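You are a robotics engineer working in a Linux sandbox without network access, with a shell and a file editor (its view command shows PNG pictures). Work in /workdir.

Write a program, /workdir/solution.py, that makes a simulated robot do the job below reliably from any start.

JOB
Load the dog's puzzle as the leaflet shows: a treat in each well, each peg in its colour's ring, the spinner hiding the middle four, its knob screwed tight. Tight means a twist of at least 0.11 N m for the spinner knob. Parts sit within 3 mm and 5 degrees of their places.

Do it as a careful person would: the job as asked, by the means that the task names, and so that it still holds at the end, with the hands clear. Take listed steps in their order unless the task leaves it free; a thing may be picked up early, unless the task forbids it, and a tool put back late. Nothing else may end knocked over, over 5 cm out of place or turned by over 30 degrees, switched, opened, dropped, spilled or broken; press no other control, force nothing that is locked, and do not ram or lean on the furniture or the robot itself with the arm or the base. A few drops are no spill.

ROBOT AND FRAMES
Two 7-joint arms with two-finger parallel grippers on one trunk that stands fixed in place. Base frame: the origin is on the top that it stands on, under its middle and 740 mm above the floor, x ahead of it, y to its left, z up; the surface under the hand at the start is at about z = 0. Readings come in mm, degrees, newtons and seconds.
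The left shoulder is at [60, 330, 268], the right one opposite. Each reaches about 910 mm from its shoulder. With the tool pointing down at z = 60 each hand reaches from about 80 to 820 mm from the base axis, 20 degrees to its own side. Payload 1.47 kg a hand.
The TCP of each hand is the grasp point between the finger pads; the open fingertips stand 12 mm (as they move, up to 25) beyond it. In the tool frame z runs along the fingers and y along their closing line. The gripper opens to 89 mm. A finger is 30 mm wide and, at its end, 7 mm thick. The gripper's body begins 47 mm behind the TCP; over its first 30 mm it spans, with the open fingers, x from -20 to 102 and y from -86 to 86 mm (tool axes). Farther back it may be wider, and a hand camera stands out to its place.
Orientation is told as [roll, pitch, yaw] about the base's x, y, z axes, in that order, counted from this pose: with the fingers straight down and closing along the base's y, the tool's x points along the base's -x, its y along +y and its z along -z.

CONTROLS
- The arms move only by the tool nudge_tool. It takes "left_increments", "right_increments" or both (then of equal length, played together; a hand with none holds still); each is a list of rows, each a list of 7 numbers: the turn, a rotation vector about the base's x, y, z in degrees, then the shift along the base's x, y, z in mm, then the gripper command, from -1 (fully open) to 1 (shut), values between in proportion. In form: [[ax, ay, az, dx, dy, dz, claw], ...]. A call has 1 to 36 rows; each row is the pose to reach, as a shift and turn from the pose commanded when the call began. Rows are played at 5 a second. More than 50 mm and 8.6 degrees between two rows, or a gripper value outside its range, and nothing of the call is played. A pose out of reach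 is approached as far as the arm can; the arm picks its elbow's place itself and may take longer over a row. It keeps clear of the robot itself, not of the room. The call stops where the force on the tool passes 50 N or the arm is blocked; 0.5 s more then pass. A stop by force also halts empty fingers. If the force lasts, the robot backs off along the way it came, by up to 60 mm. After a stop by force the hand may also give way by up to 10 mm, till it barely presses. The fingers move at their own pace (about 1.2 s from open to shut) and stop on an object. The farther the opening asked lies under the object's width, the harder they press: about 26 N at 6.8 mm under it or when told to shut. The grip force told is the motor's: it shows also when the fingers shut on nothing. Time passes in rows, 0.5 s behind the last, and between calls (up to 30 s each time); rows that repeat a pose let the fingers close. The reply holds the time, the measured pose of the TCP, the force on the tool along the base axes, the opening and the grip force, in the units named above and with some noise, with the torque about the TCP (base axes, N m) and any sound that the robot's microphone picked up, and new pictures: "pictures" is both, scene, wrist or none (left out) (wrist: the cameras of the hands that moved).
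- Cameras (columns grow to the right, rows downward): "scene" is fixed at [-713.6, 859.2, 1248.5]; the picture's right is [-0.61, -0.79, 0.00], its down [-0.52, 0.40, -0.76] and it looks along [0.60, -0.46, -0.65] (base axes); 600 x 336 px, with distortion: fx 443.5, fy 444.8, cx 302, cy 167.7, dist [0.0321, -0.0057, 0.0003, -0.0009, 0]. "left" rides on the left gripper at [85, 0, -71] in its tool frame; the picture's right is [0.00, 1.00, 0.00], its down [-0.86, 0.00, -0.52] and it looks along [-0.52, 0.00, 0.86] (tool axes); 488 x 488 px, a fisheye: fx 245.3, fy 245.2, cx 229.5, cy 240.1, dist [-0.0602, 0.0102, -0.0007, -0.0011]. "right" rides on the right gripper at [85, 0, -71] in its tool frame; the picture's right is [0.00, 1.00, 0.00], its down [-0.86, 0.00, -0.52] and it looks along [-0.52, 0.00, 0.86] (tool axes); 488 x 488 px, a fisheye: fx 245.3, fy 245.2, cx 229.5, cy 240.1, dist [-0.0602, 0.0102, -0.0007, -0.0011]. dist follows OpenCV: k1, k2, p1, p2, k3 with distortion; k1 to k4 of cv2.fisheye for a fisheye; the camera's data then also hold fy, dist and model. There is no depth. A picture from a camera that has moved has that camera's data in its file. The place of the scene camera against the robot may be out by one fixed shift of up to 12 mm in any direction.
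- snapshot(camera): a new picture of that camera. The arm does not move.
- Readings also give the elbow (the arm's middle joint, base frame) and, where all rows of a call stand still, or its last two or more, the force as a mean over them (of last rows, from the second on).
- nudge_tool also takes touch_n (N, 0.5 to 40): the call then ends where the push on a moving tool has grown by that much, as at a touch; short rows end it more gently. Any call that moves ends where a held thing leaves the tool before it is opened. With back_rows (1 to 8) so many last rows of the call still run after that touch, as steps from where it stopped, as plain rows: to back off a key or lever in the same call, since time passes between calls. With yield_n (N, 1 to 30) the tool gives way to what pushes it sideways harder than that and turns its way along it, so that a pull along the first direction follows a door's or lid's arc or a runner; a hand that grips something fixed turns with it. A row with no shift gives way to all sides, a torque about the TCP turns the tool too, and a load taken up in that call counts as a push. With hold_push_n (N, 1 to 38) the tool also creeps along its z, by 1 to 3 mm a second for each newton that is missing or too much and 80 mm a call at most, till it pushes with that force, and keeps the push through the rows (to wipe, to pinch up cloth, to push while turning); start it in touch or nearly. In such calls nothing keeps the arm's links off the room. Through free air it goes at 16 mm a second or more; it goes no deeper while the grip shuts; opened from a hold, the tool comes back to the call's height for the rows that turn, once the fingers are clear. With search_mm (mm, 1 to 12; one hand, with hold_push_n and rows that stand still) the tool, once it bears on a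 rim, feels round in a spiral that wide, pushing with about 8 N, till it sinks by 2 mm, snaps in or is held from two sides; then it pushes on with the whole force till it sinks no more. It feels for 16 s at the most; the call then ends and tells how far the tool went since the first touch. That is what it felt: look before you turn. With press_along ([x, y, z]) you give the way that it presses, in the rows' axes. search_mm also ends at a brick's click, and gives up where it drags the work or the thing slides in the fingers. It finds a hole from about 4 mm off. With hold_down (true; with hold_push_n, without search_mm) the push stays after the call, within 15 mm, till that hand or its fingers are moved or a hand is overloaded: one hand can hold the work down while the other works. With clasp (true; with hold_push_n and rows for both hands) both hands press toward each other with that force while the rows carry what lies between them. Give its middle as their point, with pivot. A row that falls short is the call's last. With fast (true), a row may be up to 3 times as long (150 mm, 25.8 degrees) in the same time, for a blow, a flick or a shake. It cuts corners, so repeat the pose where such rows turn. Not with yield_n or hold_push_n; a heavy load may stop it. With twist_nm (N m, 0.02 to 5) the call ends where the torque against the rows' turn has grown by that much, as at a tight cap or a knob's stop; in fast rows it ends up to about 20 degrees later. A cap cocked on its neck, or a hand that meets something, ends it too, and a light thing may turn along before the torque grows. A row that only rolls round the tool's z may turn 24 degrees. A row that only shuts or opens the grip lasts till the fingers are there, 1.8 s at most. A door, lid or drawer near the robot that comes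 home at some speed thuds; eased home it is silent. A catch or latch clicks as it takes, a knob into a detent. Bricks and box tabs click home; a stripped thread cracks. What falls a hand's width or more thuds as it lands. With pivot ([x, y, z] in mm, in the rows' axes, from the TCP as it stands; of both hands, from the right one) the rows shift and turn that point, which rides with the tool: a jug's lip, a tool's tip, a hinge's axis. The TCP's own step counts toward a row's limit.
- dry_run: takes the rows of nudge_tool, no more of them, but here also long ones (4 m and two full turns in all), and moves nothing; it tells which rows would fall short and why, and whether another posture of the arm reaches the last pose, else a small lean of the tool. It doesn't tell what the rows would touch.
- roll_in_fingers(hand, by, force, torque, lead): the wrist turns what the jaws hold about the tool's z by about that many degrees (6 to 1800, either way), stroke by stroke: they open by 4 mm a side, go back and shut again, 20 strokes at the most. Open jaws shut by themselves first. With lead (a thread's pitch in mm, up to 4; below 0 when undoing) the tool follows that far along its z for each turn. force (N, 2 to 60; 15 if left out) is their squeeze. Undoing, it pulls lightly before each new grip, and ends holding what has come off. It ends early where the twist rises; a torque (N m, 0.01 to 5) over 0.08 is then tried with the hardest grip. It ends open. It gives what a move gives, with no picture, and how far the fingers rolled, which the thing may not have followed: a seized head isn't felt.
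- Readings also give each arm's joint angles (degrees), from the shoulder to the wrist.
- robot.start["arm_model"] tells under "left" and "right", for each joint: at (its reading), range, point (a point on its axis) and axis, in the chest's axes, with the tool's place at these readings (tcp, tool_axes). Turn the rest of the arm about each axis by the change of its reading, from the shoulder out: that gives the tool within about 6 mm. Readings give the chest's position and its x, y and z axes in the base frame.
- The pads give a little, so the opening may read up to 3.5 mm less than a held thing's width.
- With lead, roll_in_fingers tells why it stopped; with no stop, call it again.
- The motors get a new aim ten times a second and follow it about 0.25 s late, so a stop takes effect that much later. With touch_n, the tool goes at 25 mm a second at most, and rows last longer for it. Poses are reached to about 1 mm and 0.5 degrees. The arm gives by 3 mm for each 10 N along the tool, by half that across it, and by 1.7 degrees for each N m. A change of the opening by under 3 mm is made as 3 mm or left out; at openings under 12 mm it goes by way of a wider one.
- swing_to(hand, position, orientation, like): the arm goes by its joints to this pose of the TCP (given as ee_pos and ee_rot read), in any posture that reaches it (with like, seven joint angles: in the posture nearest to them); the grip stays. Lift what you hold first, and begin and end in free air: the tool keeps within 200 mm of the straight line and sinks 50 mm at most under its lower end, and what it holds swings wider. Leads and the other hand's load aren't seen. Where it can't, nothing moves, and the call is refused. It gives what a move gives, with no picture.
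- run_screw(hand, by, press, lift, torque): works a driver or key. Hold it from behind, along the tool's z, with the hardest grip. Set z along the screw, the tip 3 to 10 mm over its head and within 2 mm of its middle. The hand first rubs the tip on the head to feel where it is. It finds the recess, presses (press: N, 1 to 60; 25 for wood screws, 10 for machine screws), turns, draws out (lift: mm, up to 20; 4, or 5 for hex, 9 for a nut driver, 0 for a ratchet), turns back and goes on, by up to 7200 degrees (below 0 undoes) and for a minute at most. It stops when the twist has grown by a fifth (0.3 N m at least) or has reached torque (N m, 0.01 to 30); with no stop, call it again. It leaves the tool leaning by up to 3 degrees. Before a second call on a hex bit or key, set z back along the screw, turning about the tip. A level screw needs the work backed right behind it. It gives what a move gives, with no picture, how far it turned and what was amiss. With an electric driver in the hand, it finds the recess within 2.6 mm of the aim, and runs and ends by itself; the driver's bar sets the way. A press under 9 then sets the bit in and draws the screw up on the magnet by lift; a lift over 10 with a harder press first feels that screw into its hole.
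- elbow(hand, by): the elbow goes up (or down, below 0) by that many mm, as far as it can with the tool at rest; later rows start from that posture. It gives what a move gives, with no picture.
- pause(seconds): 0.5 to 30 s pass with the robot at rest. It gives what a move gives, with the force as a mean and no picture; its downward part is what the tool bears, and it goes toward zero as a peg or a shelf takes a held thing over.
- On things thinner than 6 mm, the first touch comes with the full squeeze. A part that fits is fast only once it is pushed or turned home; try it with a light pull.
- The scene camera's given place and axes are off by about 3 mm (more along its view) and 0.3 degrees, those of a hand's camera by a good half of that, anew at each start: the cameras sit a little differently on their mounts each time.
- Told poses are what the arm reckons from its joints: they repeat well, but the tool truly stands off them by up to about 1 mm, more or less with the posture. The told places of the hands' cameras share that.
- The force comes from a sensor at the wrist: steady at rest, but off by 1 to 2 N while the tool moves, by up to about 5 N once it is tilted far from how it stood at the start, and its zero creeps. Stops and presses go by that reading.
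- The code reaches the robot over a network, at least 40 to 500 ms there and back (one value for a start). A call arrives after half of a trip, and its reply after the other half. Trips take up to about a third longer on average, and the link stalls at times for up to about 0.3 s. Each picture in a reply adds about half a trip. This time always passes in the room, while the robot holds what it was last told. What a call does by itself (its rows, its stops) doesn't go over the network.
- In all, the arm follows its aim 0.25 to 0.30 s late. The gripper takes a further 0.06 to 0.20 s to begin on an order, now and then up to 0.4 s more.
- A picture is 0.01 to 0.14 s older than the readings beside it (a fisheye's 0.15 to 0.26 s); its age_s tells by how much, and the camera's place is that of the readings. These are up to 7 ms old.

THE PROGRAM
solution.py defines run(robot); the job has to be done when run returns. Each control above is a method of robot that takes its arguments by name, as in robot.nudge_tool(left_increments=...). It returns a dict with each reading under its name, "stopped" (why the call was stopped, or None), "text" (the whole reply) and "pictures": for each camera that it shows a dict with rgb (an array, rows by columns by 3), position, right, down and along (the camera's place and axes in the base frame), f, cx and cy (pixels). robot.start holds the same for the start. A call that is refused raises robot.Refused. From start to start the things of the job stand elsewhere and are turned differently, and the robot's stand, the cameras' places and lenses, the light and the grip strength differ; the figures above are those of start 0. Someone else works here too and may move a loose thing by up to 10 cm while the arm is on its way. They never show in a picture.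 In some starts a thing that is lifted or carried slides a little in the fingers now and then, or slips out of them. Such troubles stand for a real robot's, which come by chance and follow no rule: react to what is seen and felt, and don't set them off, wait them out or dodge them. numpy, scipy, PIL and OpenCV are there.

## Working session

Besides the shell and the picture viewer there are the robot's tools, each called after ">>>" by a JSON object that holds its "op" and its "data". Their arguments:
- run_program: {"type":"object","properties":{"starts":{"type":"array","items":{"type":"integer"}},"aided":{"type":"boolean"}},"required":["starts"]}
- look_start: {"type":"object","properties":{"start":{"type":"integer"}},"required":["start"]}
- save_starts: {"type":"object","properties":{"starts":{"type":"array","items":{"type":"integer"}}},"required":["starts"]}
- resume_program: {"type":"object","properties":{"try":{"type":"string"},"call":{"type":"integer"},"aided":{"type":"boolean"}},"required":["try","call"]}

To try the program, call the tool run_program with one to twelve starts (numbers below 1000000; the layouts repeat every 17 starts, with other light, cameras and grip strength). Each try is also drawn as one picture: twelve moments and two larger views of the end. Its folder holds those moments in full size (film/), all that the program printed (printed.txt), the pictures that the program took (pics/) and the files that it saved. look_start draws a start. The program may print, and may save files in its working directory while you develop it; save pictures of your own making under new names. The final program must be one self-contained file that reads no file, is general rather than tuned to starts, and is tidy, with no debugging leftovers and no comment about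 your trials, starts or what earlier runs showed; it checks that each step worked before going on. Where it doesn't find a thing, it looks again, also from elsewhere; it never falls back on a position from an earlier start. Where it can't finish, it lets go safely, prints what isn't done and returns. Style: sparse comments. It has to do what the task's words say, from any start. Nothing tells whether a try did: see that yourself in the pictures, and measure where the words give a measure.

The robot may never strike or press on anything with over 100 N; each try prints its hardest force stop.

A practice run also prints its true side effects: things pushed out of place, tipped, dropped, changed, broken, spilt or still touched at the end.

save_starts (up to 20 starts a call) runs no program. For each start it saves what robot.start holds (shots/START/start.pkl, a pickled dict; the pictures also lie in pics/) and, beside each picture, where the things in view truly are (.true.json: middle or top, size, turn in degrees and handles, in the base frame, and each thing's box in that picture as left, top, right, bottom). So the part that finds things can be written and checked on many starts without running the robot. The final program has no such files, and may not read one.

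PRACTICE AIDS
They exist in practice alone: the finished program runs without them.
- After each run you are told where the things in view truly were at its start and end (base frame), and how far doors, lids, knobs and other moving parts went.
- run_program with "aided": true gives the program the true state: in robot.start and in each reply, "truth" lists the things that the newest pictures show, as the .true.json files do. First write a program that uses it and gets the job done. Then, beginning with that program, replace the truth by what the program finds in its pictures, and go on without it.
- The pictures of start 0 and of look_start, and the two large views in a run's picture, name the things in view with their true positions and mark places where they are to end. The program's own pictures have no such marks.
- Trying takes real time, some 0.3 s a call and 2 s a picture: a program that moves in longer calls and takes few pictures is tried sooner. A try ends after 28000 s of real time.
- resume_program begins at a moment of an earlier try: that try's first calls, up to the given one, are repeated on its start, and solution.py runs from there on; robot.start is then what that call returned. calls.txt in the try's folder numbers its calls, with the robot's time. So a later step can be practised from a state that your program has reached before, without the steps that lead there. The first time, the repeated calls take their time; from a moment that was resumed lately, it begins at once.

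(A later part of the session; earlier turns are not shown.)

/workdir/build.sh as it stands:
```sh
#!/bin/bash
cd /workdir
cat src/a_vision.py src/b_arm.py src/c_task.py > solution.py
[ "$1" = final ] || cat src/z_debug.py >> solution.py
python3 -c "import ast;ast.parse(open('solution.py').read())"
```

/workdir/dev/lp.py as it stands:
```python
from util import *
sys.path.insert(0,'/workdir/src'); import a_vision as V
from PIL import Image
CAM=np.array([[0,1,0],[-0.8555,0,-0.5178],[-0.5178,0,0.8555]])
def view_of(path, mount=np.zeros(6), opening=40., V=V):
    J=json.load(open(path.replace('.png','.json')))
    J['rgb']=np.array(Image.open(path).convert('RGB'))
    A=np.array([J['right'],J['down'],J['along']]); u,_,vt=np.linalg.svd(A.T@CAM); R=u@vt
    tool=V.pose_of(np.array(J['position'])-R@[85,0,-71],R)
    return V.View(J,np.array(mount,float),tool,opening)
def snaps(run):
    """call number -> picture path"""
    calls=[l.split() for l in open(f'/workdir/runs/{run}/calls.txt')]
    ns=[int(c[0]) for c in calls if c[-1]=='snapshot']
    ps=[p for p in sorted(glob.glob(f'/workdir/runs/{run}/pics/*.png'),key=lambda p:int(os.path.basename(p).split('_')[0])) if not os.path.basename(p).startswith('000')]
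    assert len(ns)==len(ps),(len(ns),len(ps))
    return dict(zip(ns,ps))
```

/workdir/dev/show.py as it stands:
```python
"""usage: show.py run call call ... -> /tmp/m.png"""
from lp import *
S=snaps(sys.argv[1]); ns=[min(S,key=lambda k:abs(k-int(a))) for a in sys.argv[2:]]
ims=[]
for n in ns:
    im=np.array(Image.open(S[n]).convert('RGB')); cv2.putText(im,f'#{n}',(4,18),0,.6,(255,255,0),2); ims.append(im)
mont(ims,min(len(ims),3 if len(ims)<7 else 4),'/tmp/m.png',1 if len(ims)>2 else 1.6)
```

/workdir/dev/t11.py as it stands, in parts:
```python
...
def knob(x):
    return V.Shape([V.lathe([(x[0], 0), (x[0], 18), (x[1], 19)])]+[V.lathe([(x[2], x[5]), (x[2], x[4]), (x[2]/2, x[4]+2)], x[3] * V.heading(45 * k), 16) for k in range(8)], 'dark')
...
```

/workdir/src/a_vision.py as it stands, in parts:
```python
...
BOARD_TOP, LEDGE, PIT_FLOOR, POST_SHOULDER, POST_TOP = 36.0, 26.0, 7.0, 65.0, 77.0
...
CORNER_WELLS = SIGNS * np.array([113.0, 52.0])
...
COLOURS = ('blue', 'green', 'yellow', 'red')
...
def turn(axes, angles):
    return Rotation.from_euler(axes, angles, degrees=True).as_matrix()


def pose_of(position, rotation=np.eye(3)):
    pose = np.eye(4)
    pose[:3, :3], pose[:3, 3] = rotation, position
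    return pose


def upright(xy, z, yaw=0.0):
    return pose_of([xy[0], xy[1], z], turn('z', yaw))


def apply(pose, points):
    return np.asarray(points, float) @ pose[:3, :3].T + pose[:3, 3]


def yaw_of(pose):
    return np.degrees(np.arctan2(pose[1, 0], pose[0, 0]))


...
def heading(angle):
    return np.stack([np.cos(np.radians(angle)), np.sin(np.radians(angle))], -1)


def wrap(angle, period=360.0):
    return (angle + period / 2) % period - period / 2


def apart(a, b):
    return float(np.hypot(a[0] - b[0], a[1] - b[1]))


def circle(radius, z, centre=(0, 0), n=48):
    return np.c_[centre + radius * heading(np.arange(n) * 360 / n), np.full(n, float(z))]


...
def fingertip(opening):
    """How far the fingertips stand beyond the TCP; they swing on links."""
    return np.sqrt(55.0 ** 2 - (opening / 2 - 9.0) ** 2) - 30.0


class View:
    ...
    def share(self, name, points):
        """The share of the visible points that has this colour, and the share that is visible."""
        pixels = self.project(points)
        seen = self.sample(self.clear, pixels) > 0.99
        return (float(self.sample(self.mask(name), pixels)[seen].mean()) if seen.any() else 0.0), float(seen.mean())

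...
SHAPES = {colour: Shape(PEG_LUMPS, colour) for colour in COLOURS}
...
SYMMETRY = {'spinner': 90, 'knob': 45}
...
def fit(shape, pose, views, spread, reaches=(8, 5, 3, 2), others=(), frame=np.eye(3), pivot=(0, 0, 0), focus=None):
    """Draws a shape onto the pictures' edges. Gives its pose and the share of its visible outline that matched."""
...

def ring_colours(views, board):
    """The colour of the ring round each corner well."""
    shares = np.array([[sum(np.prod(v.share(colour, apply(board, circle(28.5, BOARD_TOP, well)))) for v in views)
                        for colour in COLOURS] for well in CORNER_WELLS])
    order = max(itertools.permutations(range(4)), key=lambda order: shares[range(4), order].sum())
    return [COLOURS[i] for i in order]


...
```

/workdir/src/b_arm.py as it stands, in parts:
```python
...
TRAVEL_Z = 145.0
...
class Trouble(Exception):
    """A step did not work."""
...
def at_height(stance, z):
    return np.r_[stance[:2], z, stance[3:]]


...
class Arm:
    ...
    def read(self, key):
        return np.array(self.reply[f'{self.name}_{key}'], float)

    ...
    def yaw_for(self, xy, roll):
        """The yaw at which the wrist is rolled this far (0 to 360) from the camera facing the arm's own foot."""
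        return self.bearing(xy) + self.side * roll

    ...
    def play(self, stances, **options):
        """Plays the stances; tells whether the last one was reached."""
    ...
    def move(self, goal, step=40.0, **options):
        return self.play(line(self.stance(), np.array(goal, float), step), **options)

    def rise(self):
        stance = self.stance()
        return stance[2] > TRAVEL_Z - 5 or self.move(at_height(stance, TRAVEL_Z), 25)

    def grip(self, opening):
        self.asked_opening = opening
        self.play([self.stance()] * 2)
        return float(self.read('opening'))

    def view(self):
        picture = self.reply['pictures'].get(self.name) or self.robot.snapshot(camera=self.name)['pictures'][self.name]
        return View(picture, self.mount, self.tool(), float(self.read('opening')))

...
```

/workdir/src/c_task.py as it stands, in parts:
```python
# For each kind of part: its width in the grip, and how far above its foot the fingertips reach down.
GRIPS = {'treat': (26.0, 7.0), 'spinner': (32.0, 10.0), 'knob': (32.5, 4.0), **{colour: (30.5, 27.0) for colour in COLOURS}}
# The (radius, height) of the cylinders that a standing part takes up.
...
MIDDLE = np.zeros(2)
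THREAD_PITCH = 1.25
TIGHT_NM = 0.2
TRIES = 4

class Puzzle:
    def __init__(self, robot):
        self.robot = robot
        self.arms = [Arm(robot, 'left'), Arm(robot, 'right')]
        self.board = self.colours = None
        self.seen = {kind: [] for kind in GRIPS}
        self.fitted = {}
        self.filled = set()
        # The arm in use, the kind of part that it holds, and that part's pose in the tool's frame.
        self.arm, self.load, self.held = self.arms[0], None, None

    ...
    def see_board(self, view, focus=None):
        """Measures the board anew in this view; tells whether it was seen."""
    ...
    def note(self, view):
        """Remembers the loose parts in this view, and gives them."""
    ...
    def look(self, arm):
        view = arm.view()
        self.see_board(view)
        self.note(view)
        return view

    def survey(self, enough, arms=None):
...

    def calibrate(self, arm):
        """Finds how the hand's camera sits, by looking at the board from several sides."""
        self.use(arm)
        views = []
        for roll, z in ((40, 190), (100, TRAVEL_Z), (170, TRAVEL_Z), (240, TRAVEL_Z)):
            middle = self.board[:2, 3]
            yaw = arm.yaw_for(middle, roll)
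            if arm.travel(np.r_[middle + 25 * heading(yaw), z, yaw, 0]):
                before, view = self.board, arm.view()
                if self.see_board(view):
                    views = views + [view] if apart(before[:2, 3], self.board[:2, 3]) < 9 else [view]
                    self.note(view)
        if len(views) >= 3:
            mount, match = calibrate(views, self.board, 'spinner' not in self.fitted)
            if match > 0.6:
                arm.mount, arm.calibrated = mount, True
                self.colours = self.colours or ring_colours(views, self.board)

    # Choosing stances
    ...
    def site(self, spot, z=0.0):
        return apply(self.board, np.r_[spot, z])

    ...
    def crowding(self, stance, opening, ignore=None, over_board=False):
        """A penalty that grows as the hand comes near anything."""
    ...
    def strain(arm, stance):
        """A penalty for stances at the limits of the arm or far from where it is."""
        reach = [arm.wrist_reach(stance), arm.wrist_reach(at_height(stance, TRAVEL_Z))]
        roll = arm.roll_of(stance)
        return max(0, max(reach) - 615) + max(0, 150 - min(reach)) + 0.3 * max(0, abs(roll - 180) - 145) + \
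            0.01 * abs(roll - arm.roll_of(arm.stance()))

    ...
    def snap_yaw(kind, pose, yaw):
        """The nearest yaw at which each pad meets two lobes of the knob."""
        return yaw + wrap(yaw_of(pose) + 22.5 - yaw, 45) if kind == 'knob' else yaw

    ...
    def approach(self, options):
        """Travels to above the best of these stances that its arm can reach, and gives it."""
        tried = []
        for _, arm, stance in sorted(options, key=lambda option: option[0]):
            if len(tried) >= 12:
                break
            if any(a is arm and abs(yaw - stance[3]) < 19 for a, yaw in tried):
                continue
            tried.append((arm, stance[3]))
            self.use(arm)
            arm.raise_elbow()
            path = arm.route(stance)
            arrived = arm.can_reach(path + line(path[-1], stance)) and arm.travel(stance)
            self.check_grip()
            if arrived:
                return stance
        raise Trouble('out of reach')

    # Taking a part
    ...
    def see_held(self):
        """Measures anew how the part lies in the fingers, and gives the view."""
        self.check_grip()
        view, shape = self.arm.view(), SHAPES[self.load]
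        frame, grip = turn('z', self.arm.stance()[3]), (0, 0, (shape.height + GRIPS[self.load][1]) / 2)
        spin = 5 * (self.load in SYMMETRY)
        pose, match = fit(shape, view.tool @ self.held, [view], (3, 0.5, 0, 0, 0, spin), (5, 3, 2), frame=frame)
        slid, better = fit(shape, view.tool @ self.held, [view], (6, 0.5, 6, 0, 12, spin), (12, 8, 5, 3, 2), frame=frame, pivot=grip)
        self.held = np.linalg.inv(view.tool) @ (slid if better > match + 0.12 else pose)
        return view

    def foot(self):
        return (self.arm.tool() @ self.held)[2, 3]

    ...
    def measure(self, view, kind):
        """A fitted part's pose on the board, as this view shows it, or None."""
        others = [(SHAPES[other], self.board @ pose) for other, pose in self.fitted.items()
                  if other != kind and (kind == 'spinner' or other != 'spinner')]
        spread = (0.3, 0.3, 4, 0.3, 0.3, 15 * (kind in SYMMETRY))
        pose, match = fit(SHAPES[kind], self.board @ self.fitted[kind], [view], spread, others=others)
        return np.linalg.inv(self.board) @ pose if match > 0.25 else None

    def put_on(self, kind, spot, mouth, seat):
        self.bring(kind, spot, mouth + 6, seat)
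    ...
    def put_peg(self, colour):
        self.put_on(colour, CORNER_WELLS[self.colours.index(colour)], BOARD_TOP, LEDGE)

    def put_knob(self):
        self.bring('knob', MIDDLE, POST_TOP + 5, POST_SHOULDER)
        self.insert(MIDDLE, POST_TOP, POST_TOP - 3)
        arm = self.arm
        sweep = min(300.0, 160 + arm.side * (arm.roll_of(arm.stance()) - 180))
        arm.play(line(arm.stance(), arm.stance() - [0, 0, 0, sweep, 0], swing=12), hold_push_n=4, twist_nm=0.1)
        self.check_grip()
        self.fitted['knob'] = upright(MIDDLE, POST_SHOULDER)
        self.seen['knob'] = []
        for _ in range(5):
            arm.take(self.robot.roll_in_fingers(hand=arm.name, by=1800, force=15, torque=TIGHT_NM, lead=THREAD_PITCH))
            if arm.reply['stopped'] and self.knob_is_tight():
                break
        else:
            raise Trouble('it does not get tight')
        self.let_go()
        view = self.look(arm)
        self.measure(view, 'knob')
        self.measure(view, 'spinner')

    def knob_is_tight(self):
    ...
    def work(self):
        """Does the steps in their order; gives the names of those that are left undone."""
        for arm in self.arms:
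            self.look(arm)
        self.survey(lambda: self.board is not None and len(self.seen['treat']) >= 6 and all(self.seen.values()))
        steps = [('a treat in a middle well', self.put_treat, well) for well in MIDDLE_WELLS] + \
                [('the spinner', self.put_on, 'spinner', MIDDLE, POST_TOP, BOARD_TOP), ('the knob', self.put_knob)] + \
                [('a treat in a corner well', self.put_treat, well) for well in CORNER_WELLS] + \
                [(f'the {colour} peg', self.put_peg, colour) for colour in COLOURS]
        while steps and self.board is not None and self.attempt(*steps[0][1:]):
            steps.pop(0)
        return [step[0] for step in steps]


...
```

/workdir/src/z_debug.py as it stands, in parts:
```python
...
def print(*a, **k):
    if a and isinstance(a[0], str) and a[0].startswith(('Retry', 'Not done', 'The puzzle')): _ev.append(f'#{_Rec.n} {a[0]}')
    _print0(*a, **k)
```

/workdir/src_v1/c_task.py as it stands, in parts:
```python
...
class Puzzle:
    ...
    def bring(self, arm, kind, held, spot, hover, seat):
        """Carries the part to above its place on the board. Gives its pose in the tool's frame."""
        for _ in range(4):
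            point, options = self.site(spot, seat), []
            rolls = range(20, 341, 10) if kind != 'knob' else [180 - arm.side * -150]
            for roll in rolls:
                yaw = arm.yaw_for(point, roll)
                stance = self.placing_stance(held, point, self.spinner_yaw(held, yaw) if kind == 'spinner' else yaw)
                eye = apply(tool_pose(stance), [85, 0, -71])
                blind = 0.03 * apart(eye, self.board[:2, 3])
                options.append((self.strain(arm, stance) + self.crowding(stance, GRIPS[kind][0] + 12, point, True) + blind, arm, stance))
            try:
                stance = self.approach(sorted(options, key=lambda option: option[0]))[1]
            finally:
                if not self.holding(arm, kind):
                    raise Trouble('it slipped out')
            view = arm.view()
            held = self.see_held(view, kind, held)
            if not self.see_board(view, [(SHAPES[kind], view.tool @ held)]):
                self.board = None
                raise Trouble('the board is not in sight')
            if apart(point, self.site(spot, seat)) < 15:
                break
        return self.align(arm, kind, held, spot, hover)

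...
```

```bash
cd /workdir; sed -n 118,150p runs/009_start11/printed.txt | cut -c1-230; echo; sed -n 298,325p runs/009_start11/printed.txt | cut -c1-230; cd dev; python3 show.py 009_start11 113 121 124 279 286 289
```

```text
   fit refine board [ 343.94 -256.89   -0.26] yaw -90.9 lean 0.0 d[-0.18  0.02 -0.26] m0.99
#109 t180.0 r travel<approach<pick<bring<put_on  p[540.2, 52.2, 145.6] r[0.2, 0.0, -121.5] F[0.1, -0.2, 0.0] T0.0 w56.0/0.0 J3=18.0 
#111 t181.9 r move<pick<bring<put_on  p[538.8, 53.2, 90.3] r[0.2, 0.0, -121.5] F[0.3, -0.1, 0.3] T-0.01 w56.0/0.0 J3=17.0 
#112 t184.0 r move<pick<bring<put_on {'touch_n': 6} p[537.9, 53.7, 64.1] r[0.2, 0.0, -121.5] F[0.0, 0.0, 0.3] T0.0 w56.0/0.1 J3=16.5 
   fit pick spinner [539.1   53.04   0.  ] yaw 1.1 lean 0.0 d[ 0.72 -0.12  0.  ] m0.90
#114 t186.9 r pick<bring<put_on {'touch_n': 5} p[539.2, 52.7, 34.4] r[0.2, 0.0, -121.5] F[0.1, 0.0, 0.1] T0.0 w46.1/0.1 J3=15.7 
#115 t188.8 r grip<pick<bring<put_on  p[539.2, 52.5, 34.4] r[-0.2, 0.1, -121.5] F[-0.2, 0.2, 0.6] T0.01 w31.2/22.1 J3=16.0 
#116 t190.5 r move<rise<pick<bring<put_on  p[538.5, 52.8, 127.3] r[-0.2, 0.0, -121.5] F[0.2, 0.3, -0.8] T0.0 w0.0/18.1 J3=17.9 stopped in row 5 (right hand): the held thing left the tool; the commanded pose is now the
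#118 t194.4 r travel<approach<bring<put_on  p[344.0, -257.1, 145.0] r[-0.1, 0.0, -123.6] F[0.4, 0.0, 0.0] T0.0 w0.0/18.0 J3=7.9 
Retrying: it is not in the fingers
#119 t196.5 r grip<recover  p[344.1, -257.0, 144.9] r[-0.1, 0.0, -123.5] F[0.3, 0.1, -0.2] T-0.01 w45.1/0.1 J3=7.9 
   fit refine board [ 344.37 -256.83   -0.02] yaw -90.9 lean 0.0 d[ 0.43  0.06 -0.02] m0.97
#121 t201.1 r travel<park<use<survey<pick  p[320.5, -450.1, 259.9] r[0.1, 0.1, -44.8] F[0.3, 0.1, -0.1] T0.0 w45.1/0.0 J3=-28.0 
#122 t203.0 l travel<survey<pick<bring<put_on  p[330.0, 329.4, 259.5] r[0.1, -0.1, 19.9] F[0.2, 0.1, 0.0] T0.01 w56.0/0.1 J3=-12.2 
   fit refine board [ 344.38 -256.8     0.  ] yaw -90.9 lean 0.0 d[0. 0. 0.] m0.00
#124 t205.6 l travel<park<use<approach<pick  p[319.8, 450.7, 260.5] r[0.1, -0.1, 44.7] F[0.1, -0.1, -0.2] T0.0 w56.0/0.1 J3=-21.1 
#126 t210.4 r travel<approach<pick<bring<put_on  p[545.2, 48.9, 144.1] r[0.1, 0.1, -2.0] F[0.0, -0.5, 0.0] T0.01 w56.3/0.0 J3=-7.7 
#128 t212.4 r move<pick<bring<put_on  p[539.8, 54.2, 90.2] r[0.1, 0.0, -2.1] F[0.2, 0.2, 0.9] T0.0 w56.3/0.0 J3=-6.5 
#129 t214.5 r move<pick<bring<put_on {'touch_n': 6} p[539.1, 54.2, 63.7] r[0.1, 0.1, -2.0] F[-0.2, -0.2, -0.2] T0.0 w56.3/0.0 J3=-8.0 
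   fit pick spinner [539.9  54.4   0. ] yaw -3.4 lean 0.0 d[0.34 0.36 0.  ] m0.85
#131 t217.4 r pick<bring<put_on {'touch_n': 5} p[540.3, 53.7, 34.6] r[0.1, 0.1, -2.0] F[0.5, -0.1, -0.2] T0.0 w46.4/0.1 J3=-7.2 
#132 t219.1 r grip<pick<bring<put_on  p[540.3, 53.9, 34.9] r[0.2, 0.0, -2.0] F[0.2, 0.4, 0.1] T0.0 w32.0/21.9 J3=-7.2 
#133 t221.0 r move<rise<pick<bring<put_on  p[540.0, 53.4, 144.7] r[-0.1, 0.2, -2.0] F[0.2, 0.1, -1.0] T0.0 w32.0/21.9 J3=-6.6 
#135 t225.5 r travel<approach<bring<put_on  p[343.9, -257.2, 145.3] r[-0.4, -0.2, -89.2] F[0.1, 0.1, -0.6] T0.0 w32.0/21.6 J3=-18.0 
   fit see_held spinner [ 342.98 -257.98  110.4 ] yaw -90.8 lean 0.6 d[ 1.06 -0.69  0.  ] m0.86
   fit see_held spinner [ 343.09 -257.77  111.08] yaw -90.8 lean 0.8 d[ 0.85 -0.57  0.68] m0.89
   fit refine board [ 344.47 -256.77    0.  ] yaw -91.2 lean 0.0 d[0.09 0.03 0.  ] m1.00
#137 t227.6 r align<bring<put_on  p[345.5, -255.9, 118.3] r[0.0, 0.2, -89.7] F[0.3, -0.2, -0.4] T0.01 w32.0/22.1 J3=-18.9 
   fit see_held spinner [ 344.37 -256.82   83.39] yaw -91.0 lean 0.3 d[ 0.39 -0.44  0.  ] m0.83
   fit see_held spinner [ 344.36 -256.65   84.13] yaw -91.0 lean 0.3 d[ 0.22 -0.45  0.74] m0.85
   fit refine board [ 344.28 -256.88   -0.1 ] yaw -90.9 lean 0.0 d[-0.19 -0.12 -0.1 ] m0.99
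#139 t232.3 r lower<insert<put_on {'touch_n': 4} p[345.5, -255.8, 79.2] r[0.0, 0.2, -89.7] F[-0.1, 0.3, -0.3] T0.0 w32.0/21.8 J3=-20.3 stopped in row 16 (right hand): the force on the tool changed by as much as was asked; the
#140 t234.1 r move<insert<put_on  p[345.3, -256.1, 116.4] r[0.0, 0.2, -89.7] F[0.4, 0.1, -0.9] T0.0 w32.0/21.6 J3=-18.7 

#271 t575.5 r move<rise<let_go<put_on<put_peg  p[290.4, -369.4, 145.1] r[0.1, 0.2, -109.7] F[0.5, 0.6, 0.2] T-0.01 w42.9/0.0 J3=-5.1 
   fit refine board [ 343.62 -257.2    -0.09] yaw -91.0 lean 0.0 d[-0.06 -0.17 -0.09] m1.00
   fit measure blue [ 289.59 -369.37   25.5 ] yaw -91.0 lean 0.0 d[-0.01 -0.11 -0.5 ] m0.56
#274 t579.7 r travel<approach<pick<bring<put_on  p[166.4, -259.3, 144.8] r[-0.3, -22.6, -131.8] F[0.2, 0.0, -0.1] T-0.01 w54.7/0.1 J3=24.1 
#276 t581.6 r move<pick<bring<put_on<put_peg  p[165.7, -259.4, 90.6] r[-0.3, -22.9, -131.7] F[0.5, 0.2, -0.1] T-0.01 w54.7/0.1 J3=28.9 
#277 t582.7 r move<pick<bring<put_on<put_peg {'touch_n': 6} p[166.2, -258.8, 85.9] r[-0.3, -22.7, -131.8] F[0.3, 0.0, 0.3] T-0.01 w54.7/0.2 J3=29.3 
   fit pick green [ 163.02 -262.42    0.  ] yaw 0.0 lean 0.0 d[ 0.22  0.16 -0.  ] m0.90
#279 t585.8 r pick<bring<put_on<put_peg {'touch_n': 5} p[166.2, -258.6, 50.7] r[0.2, -22.7, -132.0] F[0.1, -0.2, 0.1] T-0.02 w44.8/0.0 J3=32.8 
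#280 t587.7 r grip<pick<bring<put_on<put_peg  p[166.1, -258.7, 50.6] r[0.2, -22.7, -131.9] F[-0.2, -0.2, 0.6] T-0.01 w29.1/22.8 J3=32.8 
#281 t589.3 r move<rise<pick<bring<put_on  p[166.1, -258.7, 139.2] r[-0.2, -22.5, -131.7] F[0.4, 0.2, 0.4] T-0.02 w0.0/18.1 J3=25.3 stopped in row 4 (right hand): the held thing left the tool; the commanded pose is now the
#283 t594.8 r travel<approach<bring<put_on<put_peg  p[296.8, -146.8, 145.0] r[-0.1, -23.0, 138.5] F[0.5, 0.6, -0.3] T0.04 w0.0/17.4 J3=31.0 
Retrying: it is not in the fingers
#284 t596.9 r grip<recover  p[297.3, -145.9, 144.9] r[-0.1, -23.0, 138.6] F[0.3, 0.7, -0.1] T0.03 w44.8/0.1 J3=31.1 
   fit refine board [ 343.24 -256.64   -0.07] yaw -91.0 lean 0.0 d[-0.38  0.56 -0.07] m1.00
#287 t602.1 r travel<approach<pick<bring<put_on  p[169.5, -265.0, 144.9] r[0.0, -22.8, -163.5] F[0.2, 0.0, -0.4] T-0.01 w54.7/0.0 J3=20.0 
#289 t604.0 r move<pick<bring<put_on<put_peg  p[169.5, -265.8, 89.7] r[0.1, -23.0, -163.5] F[0.3, 0.2, 0.1] T0.01 w54.4/0.0 J3=23.4 
#290 t605.1 r move<pick<bring<put_on<put_peg {'touch_n': 6} p[169.8, -265.1, 86.9] r[0.0, -22.9, -163.5] F[0.4, 0.1, -0.2] T-0.01 w54.4/0.0 J3=23.6 
   fit pick green [ 164.79 -266.72    0.  ] yaw -0.0 lean 0.0 d[ 0.06 -0.29 -0.  ] m0.90
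#292 t608.2 r pick<bring<put_on<put_peg {'touch_n': 5} p[169.7, -265.6, 50.5] r[0.0, -22.9, -163.5] F[0.0, -0.2, -0.2] T-0.02 w44.5/0.0 J3=26.1 
#293 t610.1 r grip<pick<bring<put_on<put_peg  p[169.6, -265.7, 50.5] r[0.0, -22.8, -163.5] F[0.1, 0.1, 0.3] T0.0 w28.8/22.0 J3=26.0 
#294 t611.8 r move<rise<pick<bring<put_on  p[168.8, -265.0, 144.8] r[0.0, -22.8, -163.6] F[0.6, -0.2, -0.6] T-0.03 w28.8/22.1 J3=20.3 
#296 t616.2 r travel<approach<bring<put_on<put_peg  p[297.4, -145.9, 145.1] r[0.0, -22.6, 138.8] F[0.2, 0.2, -0.1] T0.0 w28.8/21.8 J3=32.4 
   fit see_held green [ 293.53 -144.21   94.58] yaw -57.7 lean 0.2 d[-0.7   1.28 -0.  ] m0.99
   fit see_held green [ 293.71 -144.38   94.44] yaw -57.7 lean 1.5 d[-0.95  1.29 -0.14] m0.96
   fit refine board [ 343.36 -256.67   -0.16] yaw -90.9 lean 0.0 d[ 0.14 -0.03 -0.16] m1.00
#298 t618.5 r align<bring<put_on<put_peg  p[296.7, -144.9, 92.6] r[0.0, -22.6, 138.9] F[0.2, 0.1, 0.1] T0.0 w28.8/22.2 J3=35.4 
   fit see_held green [ 292.87 -143.13   42.08] yaw -57.6 lean 0.2 d[ 0.02 -0.1   0.  ] m0.86
   fit see_held green [ 293.36 -143.49   42.63] yaw -57.6 lean 0.3 d[-0.59 -0.15  0.55] m0.85
```

View /tmp/m.png

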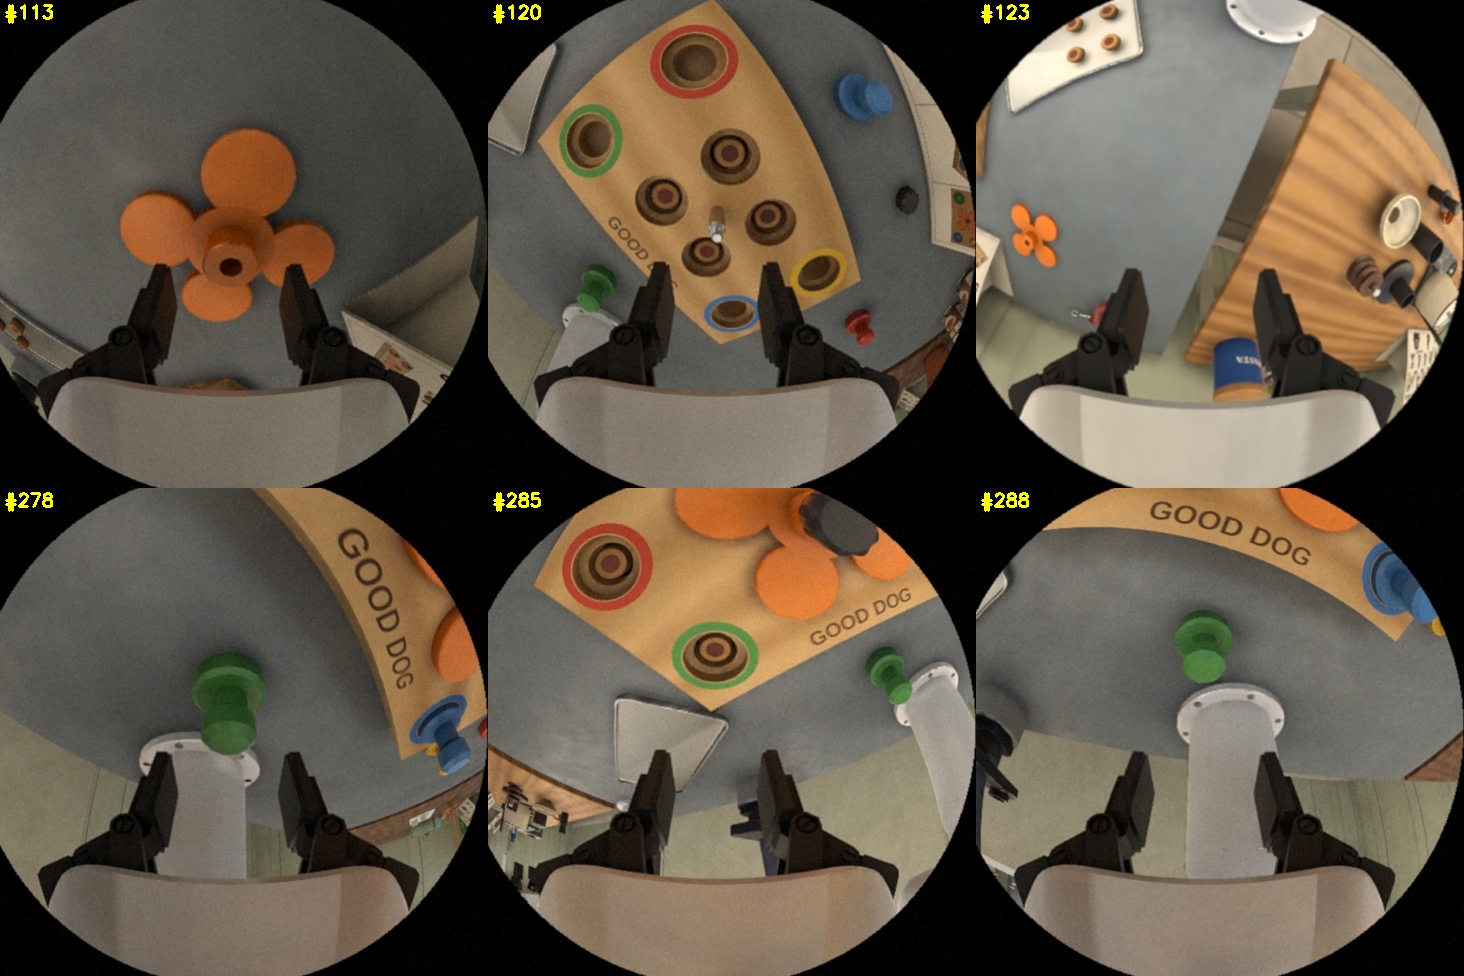

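```bash
cd /workdir; for r in runs/009_* runs/008_start14; do echo $r $(grep -c "lower<insert" $r/printed.txt) $(grep -c "search_mm" $r/printed.txt) sd$(grep -c "move<set_down" $r/printed.txt) $(grep -E "fingers rolled" $r/printed.txt | sed -E 's/.* p\[\S+ \S+ (\S+)\].*rolled: (\S+).*/\2@\1/' | tr '\n' ' ') $(grep "measure knob" $r/printed.txt | cut -c20-); done; grep -n "put_knob\|knob" runs/009_start15/printed.txt | cut -c1-220 | tail -32
```

```text
runs/009_start10 6 0 sd0 890.0@97.0 900.0@94.6 68.0@93.9 [339.6 34.49 65.38] yaw 98.4 lean 0.0 d[ 0.03 -0.06 0.38] m0.47
runs/009_start11 7 0 sd0 940.0@97.5 900.0@95.6 10.0@95.5 [ 343.62 -256.9 66.98] yaw -92.5 lean 0.0 d[ 0.1 -0.08 1.98] m0.65
runs/009_start12 6 0 sd0 890.0@96.5 900.0@92.8 64.0@92.3 [289.76 36.78 66.17] yaw 104.6 lean 0.0 d[ 0.1 -0.14 1.17] m0.61
runs/009_start13 6 0 sd0 900.0@96.4 900.0@94.4 63.0@94.5 [275.06 -14.73 64.95] yaw 85.1 lean 0.0 d[ 0.16 0.29 -0.05] m0.81
runs/009_start15 8 1 sd0 900.0@100.0 890.0@99.3 139.0@99.2 [386.89 58.92 66.32] yaw -2.4 lean 0.0 d[-0.2 -0.11 1.32] m0.64
runs/009_start2 7 0 sd0 900.0@97.1 930.0@94.6 20.0@94.7 [234.79 -96.02 67.23] yaw 6.5 lean 0.0 d[-0.06 -0.18 2.23] m0.65
runs/009_start3 6 0 sd0 940.0@97.4 900.0@94.8 11.0@94.6 [270.56 -75.88 65.6 ] yaw 29.6 lean 0.0 d[0.12 0.11 0.6 ] m0.59
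runs/009_start4 6 0 sd0 890.0@95.6 900.0@90.9 63.0@90.5 [336.04 -26.68 65.92] yaw 161.8 lean 0.0 d[0.1 0.05 0.92] m0.61
runs/009_start5 6 0 sd0 900.0@96.6 890.0@94.0 64.0@93.9 [330.94 80.12 66.81] yaw 164.4 lean 0.0 d[ 0.04 -0.12 1.81] m0.67
runs/009_start6 6 0 sd0 890.0@98.6 900.0@95.0 63.0@94.8 [268.64 19.19 66.38] yaw 83.2 lean 0.0 d[0.13 0.11 1.38] m0.67
runs/009_start7 6 0 sd0 940.0@98.2 900.0@96.1 10.0@95.9 [ 363.11 -246.43 67.02] yaw -2.0 lean 0.0 d[0.15 0.04 2.02] m0.57
runs/009_start8 6 0 sd0 900.0@97.5 900.0@95.0 63.0@95.2 [353.93 8.92 66.58] yaw 13.3 lean 0.0 d[-0.23 0.08 1.58] m0.49
runs/008_start14 6 0 sd0 940.0@97.6 900.0@95.6 1.0@95.4 [310.35 26.11 65.76] yaw -7.8 lean 0.0 d[ 0.26 -0.06 0.76] m0.62
185:#172 t307.7 l move<pick<bring<put_knob  p[493.5, -118.7, 90.5] r[0.0, -0.1, 39.7] F[0.3, 0.0, 0.3] T-0.01 w55.9/0.1 J3=-1.7 
186:#173 t310.1 l move<pick<bring<put_knob {'touch_n': 6} p[493.2, -118.2, 55.7] r[0.1, -0.1, 39.7] F[0.1, 0.1, 0.3] T-0.01 w55.9/0.0 J3=-1.3 
187:   fit pick knob [ 492.69 -118.72    0.  ] yaw 17.2 lean 0.0 d[-0.47 -0.28  0.  ] m0.63
188:#175 t312.8 l pick<bring<put_knob {'touch_n': 5} p[492.6, -118.2, 28.8] r[0.0, -0.1, 39.7] F[0.2, 0.0, 0.0] T-0.01 w45.9/0.1 J3=-1.0 
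189:#176 t314.8 l grip<pick<bring<put_knob  p[492.6, -118.3, 28.7] r[0.0, -0.1, 39.7] F[0.2, 0.0, 0.4] T-0.01 w31.3/26.7 J3=-1.0 
190:#177 t316.7 l move<rise<pick<bring<put_knob  p[493.0, -118.9, 145.4] r[0.0, -0.1, 39.7] F[-0.2, 0.1, -0.2] T-0.01 w31.3/26.2 J3=0.1 
196:#184 t325.4 l travel<approach<bring<put_knob  p[386.2, 60.6, 144.8] r[0.1, 0.1, -159.5] F[0.2, -0.1, 0.0] T-0.02 w31.3/26.5 J3=-18.0 
197:   fit see_held knob [386.91  61.28 116.1 ] yaw 178.0 lean 0.2 d[-0.6  -0.44  0.  ] m0.80
198:   fit see_held knob [389.32  62.27 118.14] yaw 177.3 lean 6.4 d[-3.21 -0.52  2.04] m0.93
200:#186 t327.6 l align<bring<put_knob  p[386.2, 58.5, 108.5] r[0.0, -6.0, -159.6] F[0.2, -0.3, -0.1] T-0.03 w31.3/26.0 J3=-18.6 
201:   fit see_held knob [386.94  59.36  81.62] yaw 176.9 lean 0.3 d[-0.34 -0.03  0.  ] m0.66
202:   fit see_held knob [385.08  58.48  82.79] yaw 177.4 lean 24.6 d[1.71 0.14 1.17] m0.62
204:#188 t330.1 l lower<insert<put_knob {'touch_n': 4} p[386.4, 57.2, 105.6] r[0.0, -6.0, -159.7] F[0.4, -0.4, 0.3] T-0.03 w31.3/25.6 J3=-18.4 stopped in row 5 (left hand): the force on the tool changed by as much as was
205:#189 t331.3 l move<insert<put_knob  p[385.8, 57.5, 107.9] r[0.0, -6.0, -159.6] F[0.2, 0.0, -0.2] T-0.02 w31.3/26.2 J3=-18.4 
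206:#190 t332.6 l align<insert<put_knob  p[385.7, 58.7, 107.6] r[-0.2, -6.5, -159.6] F[0.1, 0.0, -0.2] T-0.02 w31.3/25.8 J3=-18.4 
207:   fit see_held knob [386.28  59.59  80.72] yaw 176.9 lean 0.3 d[-0.09  0.01  0.  ] m0.64
208:   fit see_held knob [384.49  58.96  81.83] yaw 174.8 lean 24.0 d[ 1.81 -0.03  1.11] m0.61
210:#192 t335.1 l lower<insert<put_knob {'touch_n': 4} p[386.3, 58.4, 105.6] r[-0.2, -6.4, -159.6] F[0.6, 0.1, 0.4] T-0.02 w31.3/26.0 J3=-18.3 stopped in row 5 (left hand): the force on the tool changed by as much as was
211:#193 t341.9 l insert<put_knob {'hold_push_n': 8, 'search_mm': 3, 'press_along': [0, 0, -1]} p[387.0, 58.7, 100.9] r[-0.1, -6.3, -159.7] F[0.2, -0.3, 0.8] T-0.01 w31.3/25.9 J3=-17.8 stopped in row 3 (left hand): it sa
212:#194 t346.7 l put_knob {'hold_push_n': 4, 'twist_nm': 0.1} p[386.1, 58.4, 100.3] r[-0.1, -6.2, -20.2] F[-3.6, 1.9, 5.0] T0.0 w31.3/26.0 J3=-3.6 
213:#195 t414.3 l put_knob<<module> {'by': 1800, 'force': 15, 'torque': 0.2, 'lead': 1.25} p[384.6, 60.0, 100.0] r[-0.1, -6.2, -19.9] F[-0.2, -0.1, 0.0] T-0.02 w45.9/0.1 J3=14.0  fingers rolled: 900.0 strokes: 6
214:#196 t481.2 l put_knob<<module> {'by': 1800, 'force': 15, 'torque': 0.2, 'lead': 1.25} p[384.7, 59.2, 99.3] r[-0.9, -6.3, -9.8] F[-0.1, 0.1, 0.1] T-0.01 w45.9/0.0 J3=19.1  fingers rolled: 890.0 strokes: 6
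215:#197 t506.9 l put_knob<<module> {'by': 1800, 'force': 15, 'torque': 0.2, 'lead': 1.25} p[384.9, 58.9, 99.2] r[-5.5, 0.3, 73.5] F[-0.2, 0.1, 0.1] T-0.01 w46.4/0.1 J3=19.4 the twist at the wrist rose to the torque aske
216:#198 t508.2 l grip<knob_is_tight<put_knob  p[386.3, 57.9, 100.0] r[-0.3, 0.9, 73.6] F[2.9, -0.7, 0.2] T-0.03 w31.6/25.7 J3=19.0 
217:#199 t509.5 l knob_is_tight<put_knob  p[386.3, 57.9, 100.0] r[-0.3, 0.8, 72.5] F[2.8, -1.5, 0.1] T0.18 w31.6/25.8 J3=19.1 
218:#200 t510.8 l knob_is_tight<put_knob  p[386.3, 57.9, 100.0] r[-0.3, 0.6, 70.9] F[2.9, -1.7, 0.2] T0.19 w31.6/26.0 J3=19.1 
219:#201 t512.1 l knob_is_tight<put_knob  p[386.2, 57.8, 100.0] r[-0.3, 0.5, 69.3] F[3.0, -1.6, 0.1] T0.16 w31.6/24.9 J3=19.2 
220:#202 t513.5 l knob_is_tight<put_knob  p[386.2, 57.9, 100.0] r[-0.4, 0.6, 68.2] F[3.4, -1.7, 0.2] T0.17 w31.6/26.0 J3=19.2 
221:#203 t514.8 l knob_is_tight<put_knob  p[386.5, 58.1, 100.1] r[0.1, 0.7, 67.0] F[3.7, -2.0, 0.1] T0.37 w31.6/25.9 J3=19.2 
222:#204 t516.9 l grip<let_go<put_knob  p[384.5, 59.3, 98.8] r[0.5, 0.5, 66.2] F[-0.2, -0.1, 0.2] T0.0 w44.3/0.1 J3=19.3 
223:#205 t518.2 l move<rise<let_go<put_knob  p[384.3, 59.4, 144.8] r[0.0, 0.6, 66.1] F[-0.4, 0.4, -0.3] T0.0 w44.3/0.1 J3=19.4 
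225:   fit measure knob [386.89  58.92  66.32] yaw -2.4 lean 0.0 d[-0.2  -0.11  1.32] m0.64
```

```bash
cd /workdir; grep -h -A8 "move<insert" runs/009_*/printed.txt | grep -E "insert" | cut -c1-200 | head -40; for r in runs/009_*; do grep -B1 "move<insert" $r/printed.txt | grep lower | cut -c1-150 | sed "s|^|$r |"; done
```

```text
#140 t234.1 r move<insert<put_on  p[345.3, -256.1, 116.4] r[0.0, 0.2, -89.7] F[0.4, 0.1, -0.9] T0.0 w32.0/21.6 J3=-18.7 
#141 t235.3 r align<insert<put_on  p[345.1, -255.8, 115.9] r[-0.3, -0.2, -89.7] F[0.2, -0.1, -0.5] T0.0 w32.0/22.2 J3=-18.6 
#143 t237.3 r align<insert<put_on  p[345.2, -256.1, 123.3] r[0.0, 0.2, -89.7] F[-0.2, 0.4, -1.0] T-0.01 w32.0/21.5 J3=-18.4 
#131 t224.6 l move<insert<put_on  p[386.4, 58.4, 114.6] r[-0.2, -0.1, -79.8] F[0.2, -0.1, -0.5] T-0.02 w29.7/25.7 J3=56.7 
#132 t225.9 l align<insert<put_on  p[386.2, 58.1, 114.4] r[0.4, 0.3, -80.3] F[0.3, 0.0, -0.7] T-0.02 w29.7/25.9 J3=56.8 
#134 t231.2 l lower<insert<put_on {'touch_n': 4} p[386.2, 58.9, 70.3] r[0.4, 0.3, -80.3] F[0.0, 0.1, -0.2] T-0.02 w29.7/26.2 J3=51.8 stopped in row 18 (left hand): the force on the tool changed by as 
#189 t331.3 l move<insert<put_knob  p[385.8, 57.5, 107.9] r[0.0, -6.0, -159.6] F[0.2, 0.0, -0.2] T-0.02 w31.3/26.2 J3=-18.4 
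#190 t332.6 l align<insert<put_knob  p[385.7, 58.7, 107.6] r[-0.2, -6.5, -159.6] F[0.1, 0.0, -0.2] T-0.02 w31.3/25.8 J3=-18.4 
#192 t335.1 l lower<insert<put_knob {'touch_n': 4} p[386.3, 58.4, 105.6] r[-0.2, -6.4, -159.6] F[0.6, 0.1, 0.4] T-0.02 w31.3/26.0 J3=-18.3 stopped in row 5 (left hand): the force on the tool changed b
#193 t341.9 l insert<put_knob {'hold_push_n': 8, 'search_mm': 3, 'press_along': [0, 0, -1]} p[387.0, 58.7, 100.9] r[-0.1, -6.3, -159.7] F[0.2, -0.3, 0.8] T-0.01 w31.3/25.9 J3=-17.8 stopped in row 3 (l
#283 t541.0 r move<insert<put_on<put_peg  p[111.8, -74.3, 92.4] r[0.1, 0.0, 178.6] F[-0.4, 0.0, -0.9] T0.01 w29.5/28.0 J3=27.1 
#284 t542.0 r align<insert<put_on<put_peg  p[111.4, -75.5, 91.9] r[0.1, 0.0, 178.6] F[-0.4, 0.1, -0.8] T0.02 w29.5/27.8 J3=27.1 
#286 t544.6 r lower<insert<put_on<put_peg {'touch_n': 4} p[112.0, -75.2, 77.6] r[0.1, 0.0, 178.6] F[0.1, 0.3, -0.1] T0.03 w29.5/28.1 J3=28.1 stopped in row 7 (right hand): the force on the tool change
runs/009_start11 #139 t232.3 r lower<insert<put_on {'touch_n': 4} p[345.5, -255.8, 79.2] r[0.0, 0.2, -89.7] F[-0.1, 0.3, -0.3] T0.0 w32.0/21.8 J3=-20.3 stopped in row 
runs/009_start15 #130 t223.1 l lower<insert<put_on {'touch_n': 4} p[386.8, 58.7, 97.0] r[-0.2, 0.0, -79.8] F[0.0, 0.5, 0.6] T-0.01 w29.7/25.9 J3=55.8 stopped in row 10
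runs/009_start15 #188 t330.1 l lower<insert<put_knob {'touch_n': 4} p[386.4, 57.2, 105.6] r[0.0, -6.0, -159.7] F[0.4, -0.4, 0.3] T-0.03 w31.3/25.6 J3=-18.4 stopped in 
runs/009_start2 #282 t540.1 r lower<insert<put_on<put_peg {'touch_n': 4} p[111.8, -74.1, 85.8] r[0.1, 0.0, 178.6] F[-0.4, -0.4, -0.5] T0.02 w29.5/27.8 J3=27.5 stopped
```

```bash
cd /workdir; cat > dev/t21.py <<'E'
import re,glob,sys
import numpy as np
for r in sorted(glob.glob('/workdir/runs/'+(sys.argv[1] if len(sys.argv)>1 else '00[689]')+'_*')):
    L=open(r+'/printed.txt').read().split('\n')
    last=''
    for i,l in enumerate(L[:-1]):
        if l.startswith('#'): last=l.split()[0]
        if 'fit see_held' in l and 'fit see_held' in L[i+1]:
            g=lambda s:(np.array(re.search(r' d\[(.*?)\]',s)[1].split(),float),float(re.search(r' m(\S+)$',s)[1]),float(re.search(r'lean (\S+)',s)[1]))
            a,b=g(l),g(L[i+1])
            if b[1]>a[1]+0.08 or abs(a[0][0])>2.2 or a[1]<0.5: print(r[-11:],last,l.split()[2],a,b)
E
python3 dev/t21.py
```

```text
/008_start1 #21 treat (array([-1.93, -0.34, -0.  ]), 0.88, 0.1) (array([ 1.03, -0.42, -2.17]), 0.97, 0.7)
009_start11 #63 treat (array([ 2.25, -0.87, -0.  ]), 0.92, 0.4) (array([ 3.21, -0.95, -0.94]), 0.95, 0.5)
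009_start11 #81 treat (array([ 0.21,  1.03, -0.  ]), 0.86, 0.3) (array([ 2.  ,  1.13, -1.67]), 0.95, 1.7)
009_start11 #141 spinner (array([-0.22,  0.27,  0.  ]), 0.26, 0.5) (array([ 0.06,  0.17, -7.37]), 0.92, 0.8)
009_start11 #161 knob (array([-0.12, -0.48, -0.  ]), 0.49, 0.3) (array([-0.69, -0.52,  2.44]), 0.55, 15.9)
009_start11 #336 red (array([-2.73,  0.86, -0.  ]), 0.93, 0.0) (array([-2.63,  0.87, -0.28]), 0.91, 0.3)
009_start12 #242 blue (array([-2.3 ,  0.02, -0.  ]), 0.91, 0.2) (array([-2.19,  0.  ,  0.21]), 0.91, 0.6)
009_start15 #52 treat (array([ 0.07,  0.98, -0.  ]), 0.9, 0.1) (array([ 1.95,  1.05, -1.89]), 1.0, 0.9)
009_start15 #126 spinner (array([-0.39,  0.07,  0.  ]), 0.73, 0.4) (array([-0.92,  0.46,  1.14]), 0.96, 0.6)
009_start15 #184 knob (array([-0.6 , -0.44,  0.  ]), 0.8, 0.2) (array([-3.21, -0.52,  2.04]), 0.93, 6.4)
/009_start2 #195 treat (array([0.96, 0.15, 0.  ]), 0.36, 0.3) (array([-1.842e+01, -1.000e-02,  1.088e+01]), 0.47, 17.1)
/009_start2 #257 yellow (array([ 0.54, -0.69,  0.  ]), 0.6, 0.1) (array([-0.97, -0.73,  2.99]), 0.75, 1.2)
/009_start2 #259 yellow (array([-0.  ,  0.03, -0.  ]), 0.67, 0.3) (array([ 1.02,  0.05, -2.  ]), 0.96, 0.8)
/009_start4 #136 knob (array([-0.84, -0.47, -0.  ]), 0.76, 0.1) (array([-1.7 , -0.58,  0.31]), 0.91, 3.8)
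/009_start4 #279 yellow (array([ 0.51,  0.57, -0.  ]), 0.63, 0.1) (array([ 1.42,  0.59, -1.56]), 0.95, 1.1)
/009_start6 #21 treat (array([ 0.29,  0.32, -0.  ]), 0.83, 0.2) (array([ 2.92,  0.51, -2.56]), 1.0, 0.7)
/009_start6 #123 knob (array([ 0.2 , -0.12, -0.  ]), 0.48, 0.3) (array([-2.46, -0.15,  2.71]), 0.46, 6.0)
/009_start7 #50 treat (array([ 0.16, -0.79, -0.  ]), 0.83, 0.1) (array([ 1.81, -0.9 , -1.52]), 0.93, 1.0)
/009_start7 #68 treat (array([ 2.65,  0.57, -0.  ]), 0.97, 0.1) (array([ 4.22,  0.63, -1.31]), 1.0, 1.7)
/009_start7 #123 knob (array([-3.27, -0.23, -0.  ]), 0.59, 0.4) (array([-3.23, -0.86, -0.83]), 0.87, 1.9)
/009_start7 #148 treat (array([-2.64,  0.57, -0.  ]), 0.98, 0.3) (array([-1.04,  0.56, -1.52]), 0.98, 0.6)
```

```bash
cd /workdir; cp -r src src_v2; python3 - <<'E'
import re
p='src/a_vision.py'; s=open(p).read()
old=s[s.index('def ring_colours'):s.index('def calibrate')]
new='''def ring_shares(view, board):
    """How much of each colour is seen in the ring round each corner well."""
    return np.array([[np.prod(view.share(colour, apply(board, circle(28.5, BOARD_TOP, well)))) for well in CORNER_WELLS]
                     for colour in COLOURS])


'''
s=s.replace(old,new); open(p,'w').write(s)

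p='src/c_task.py'; s=open(p).read()
def rep(a,b):
    global s
    assert s.count(a)==1,(a,s.count(a)); s=s.replace(a,b)
rep("'spinner': (32.0, 10.0)","'spinner': (31.0, 10.0)")
rep("TRIES = 4","TRIES = 8")
rep("        self.board = self.colours = None\n","        self.board = None\n        self.rings = np.zeros((4, 4))\n")
rep("                self.colours = self.colours or ring_colours(views, self.board)\n","")
rep("""        self.see_board(view)
        self.note(view)
        return view
""","""        if self.see_board(view):
            self.rings += ring_shares(view, self.board)
        self.note(view)
        return view
""")
rep('''        """The nearest yaw at which each pad meets two lobes of the knob."""
        return yaw + wrap(yaw_of(pose) + 22.5 - yaw, 45) if kind == 'knob' else yaw''',
'''        """The nearest yaw at which each pad meets two lobes of the knob, or a flat of the spinner's hub."""
        return yaw + wrap(yaw_of(pose) + 22.5 - yaw, 45) if kind in SYMMETRY else yaw''')
rep("""        self.check_grip()
        arm.rise()

    def check_grip""","""        self.check_grip()
        arm.rise()
        self.check_grip()

    def check_grip""")
old=s[s.index("        pose, match = fit(shape, view.tool @ self.held, [view], (3, 0.5"):s.index("    def foot(self)")]
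rep(old,'''        guess = view.tool @ self.held
        pose, match = fit(shape, guess, [view], (3, 0.5, 0, 0, 0, spin), (5, 3, 2), frame=frame)
        # A slide, and then a swing, is believed only where it explains the picture clearly better.
        for drop, swing, needed in ((0, 0, 0.6), (8, 0, 0.6), (3, 12, 0.8)):
            if match < 0.8 - 0.01 * swing:
                slid, better = fit(shape, pose_of([0, 0, -drop]) @ guess, [view], (5, 0.5, 6, 0, swing, spin), frame=frame, pivot=grip)
                if better > max(match + 0.12, needed):
                    pose, match = slid, better
        self.held = np.linalg.inv(view.tool) @ pose
        return view

''')
rep("""        self.put_on(colour, CORNER_WELLS[self.colours.index(colour)], BOARD_TOP, LEDGE)
""","""        wells = max(itertools.permutations(range(4)), key=lambda wells: self.rings[range(4), wells].sum())
        self.put_on(colour, CORNER_WELLS[wells[COLOURS.index(colour)]], BOARD_TOP, LEDGE)

    def overlook(self):
        \"\"\"Gives a view from above the board's middle.\"\"\"
        middle = self.site(MIDDLE, TRAVEL_Z)
        if apart(self.arm.stance(), middle) > 60:
            stances = [(arm, np.r_[middle, arm.yaw_for(middle, roll), 0]) for arm in self.arms for roll in range(20, 341, 20)]
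            self.approach([(self.strain(arm, stance) + 20 * (arm is not self.arm), arm, stance) for arm, stance in stances])
        return self.look(self.arm)

    def square_spinner(self):
        \"\"\"Checks that the leaves lie over the wells; if not, takes one leaf by its sides and leads it there.\"\"\"
        for _ in range(4):
            pose = self.measure(self.overlook(), 'spinner')
            if pose is None:
                raise Trouble('the spinner is not in sight')
            error = wrap(yaw_of(pose), 90)
            if abs(error) < 2:
                return
            options = []
            for arm, leaf in itertools.product(self.arms, range(45, 360, 90)):
                point = self.site(LEAF_ORBIT * heading(leaf + error), BOARD_TOP + 2 + fingertip(LEAF_WIDTH))
                for facing in (0, 180):
                    middle = arm.yaw_for(point, 180)
                    stance = np.r_[point, middle + wrap(yaw_of(self.board) + leaf + error + facing - middle), 0]
                    penalty = self.strain(arm, stance) + self.crowding(stance, LEAF_WIDTH + 12, self.site(MIDDLE), True)
                    options.append((penalty + 20 * (arm is not self.arm), arm, stance))
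                arm.asked_opening = LEAF_WIDTH + 12
            stance = self.approach(options)
            arm, middle = self.arm, self.site(MIDDLE)
            arm.move(at_height(stance, 95))
            if not arm.move(stance, 5, touch_n=4):
                raise Trouble('the fingers met something')
            arm.grip(LEAF_WIDTH - 2)
            arm.play([np.r_[middle + turn('z', -angle) @ (stance[:3] - middle), stance[3] - angle, 0]
                      for angle in np.r_[np.linspace(0, error, 2 + int(abs(error) / 4)), error]], touch_n=10)
            arm.grip(LEAF_WIDTH + 12)
            arm.rise()
        raise Trouble('the spinner does not stay over the wells')
""")
rep("THREAD_PITCH = 1.25\n","LEAF_ORBIT, LEAF_WIDTH = 46.5, 52.0\nTHREAD_PITCH = 1.25\n")
rep("""        spread = (0.3, 0.3, 4, 0.3, 0.3, 15 * (kind in SYMMETRY))
        pose, match = fit(SHAPES[kind], self.board @ self.fitted[kind], [view], spread, others=others)
        return np.linalg.inv(self.board) @ pose if match > 0.25 else None
""","""        spread = (0.3, 0.3, 4, 0.3, 0.3, 15 * (kind in SYMMETRY))
        guesses = [self.board @ self.fitted[kind] @ upright(MIDDLE, 0, yaw) for yaw in range(0, SYMMETRY.get(kind, 1), 15)]
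        pose, match = max((fit(SHAPES[kind], guess, [view], spread, others=others) for guess in guesses), key=lambda result: result[1])
        return np.linalg.inv(self.board) @ pose if match > 0.25 else None
""")
rep("""        self.measure(view, 'knob')
        self.measure(view, 'spinner')
""","""        self.measure(view, 'knob')
""")
rep("""('the knob', self.put_knob)] + \\""","""('the knob', self.put_knob),
                 ('the turn of the spinner', self.square_spinner)] + \\""")
rep("""for colour in COLOURS]
        while""","""for colour in COLOURS] + \\
                [('the turn of the spinner', self.square_spinner)]
        while""")
open(p,'w').write(s)
E
./build.sh
```

```text
(no output)
```

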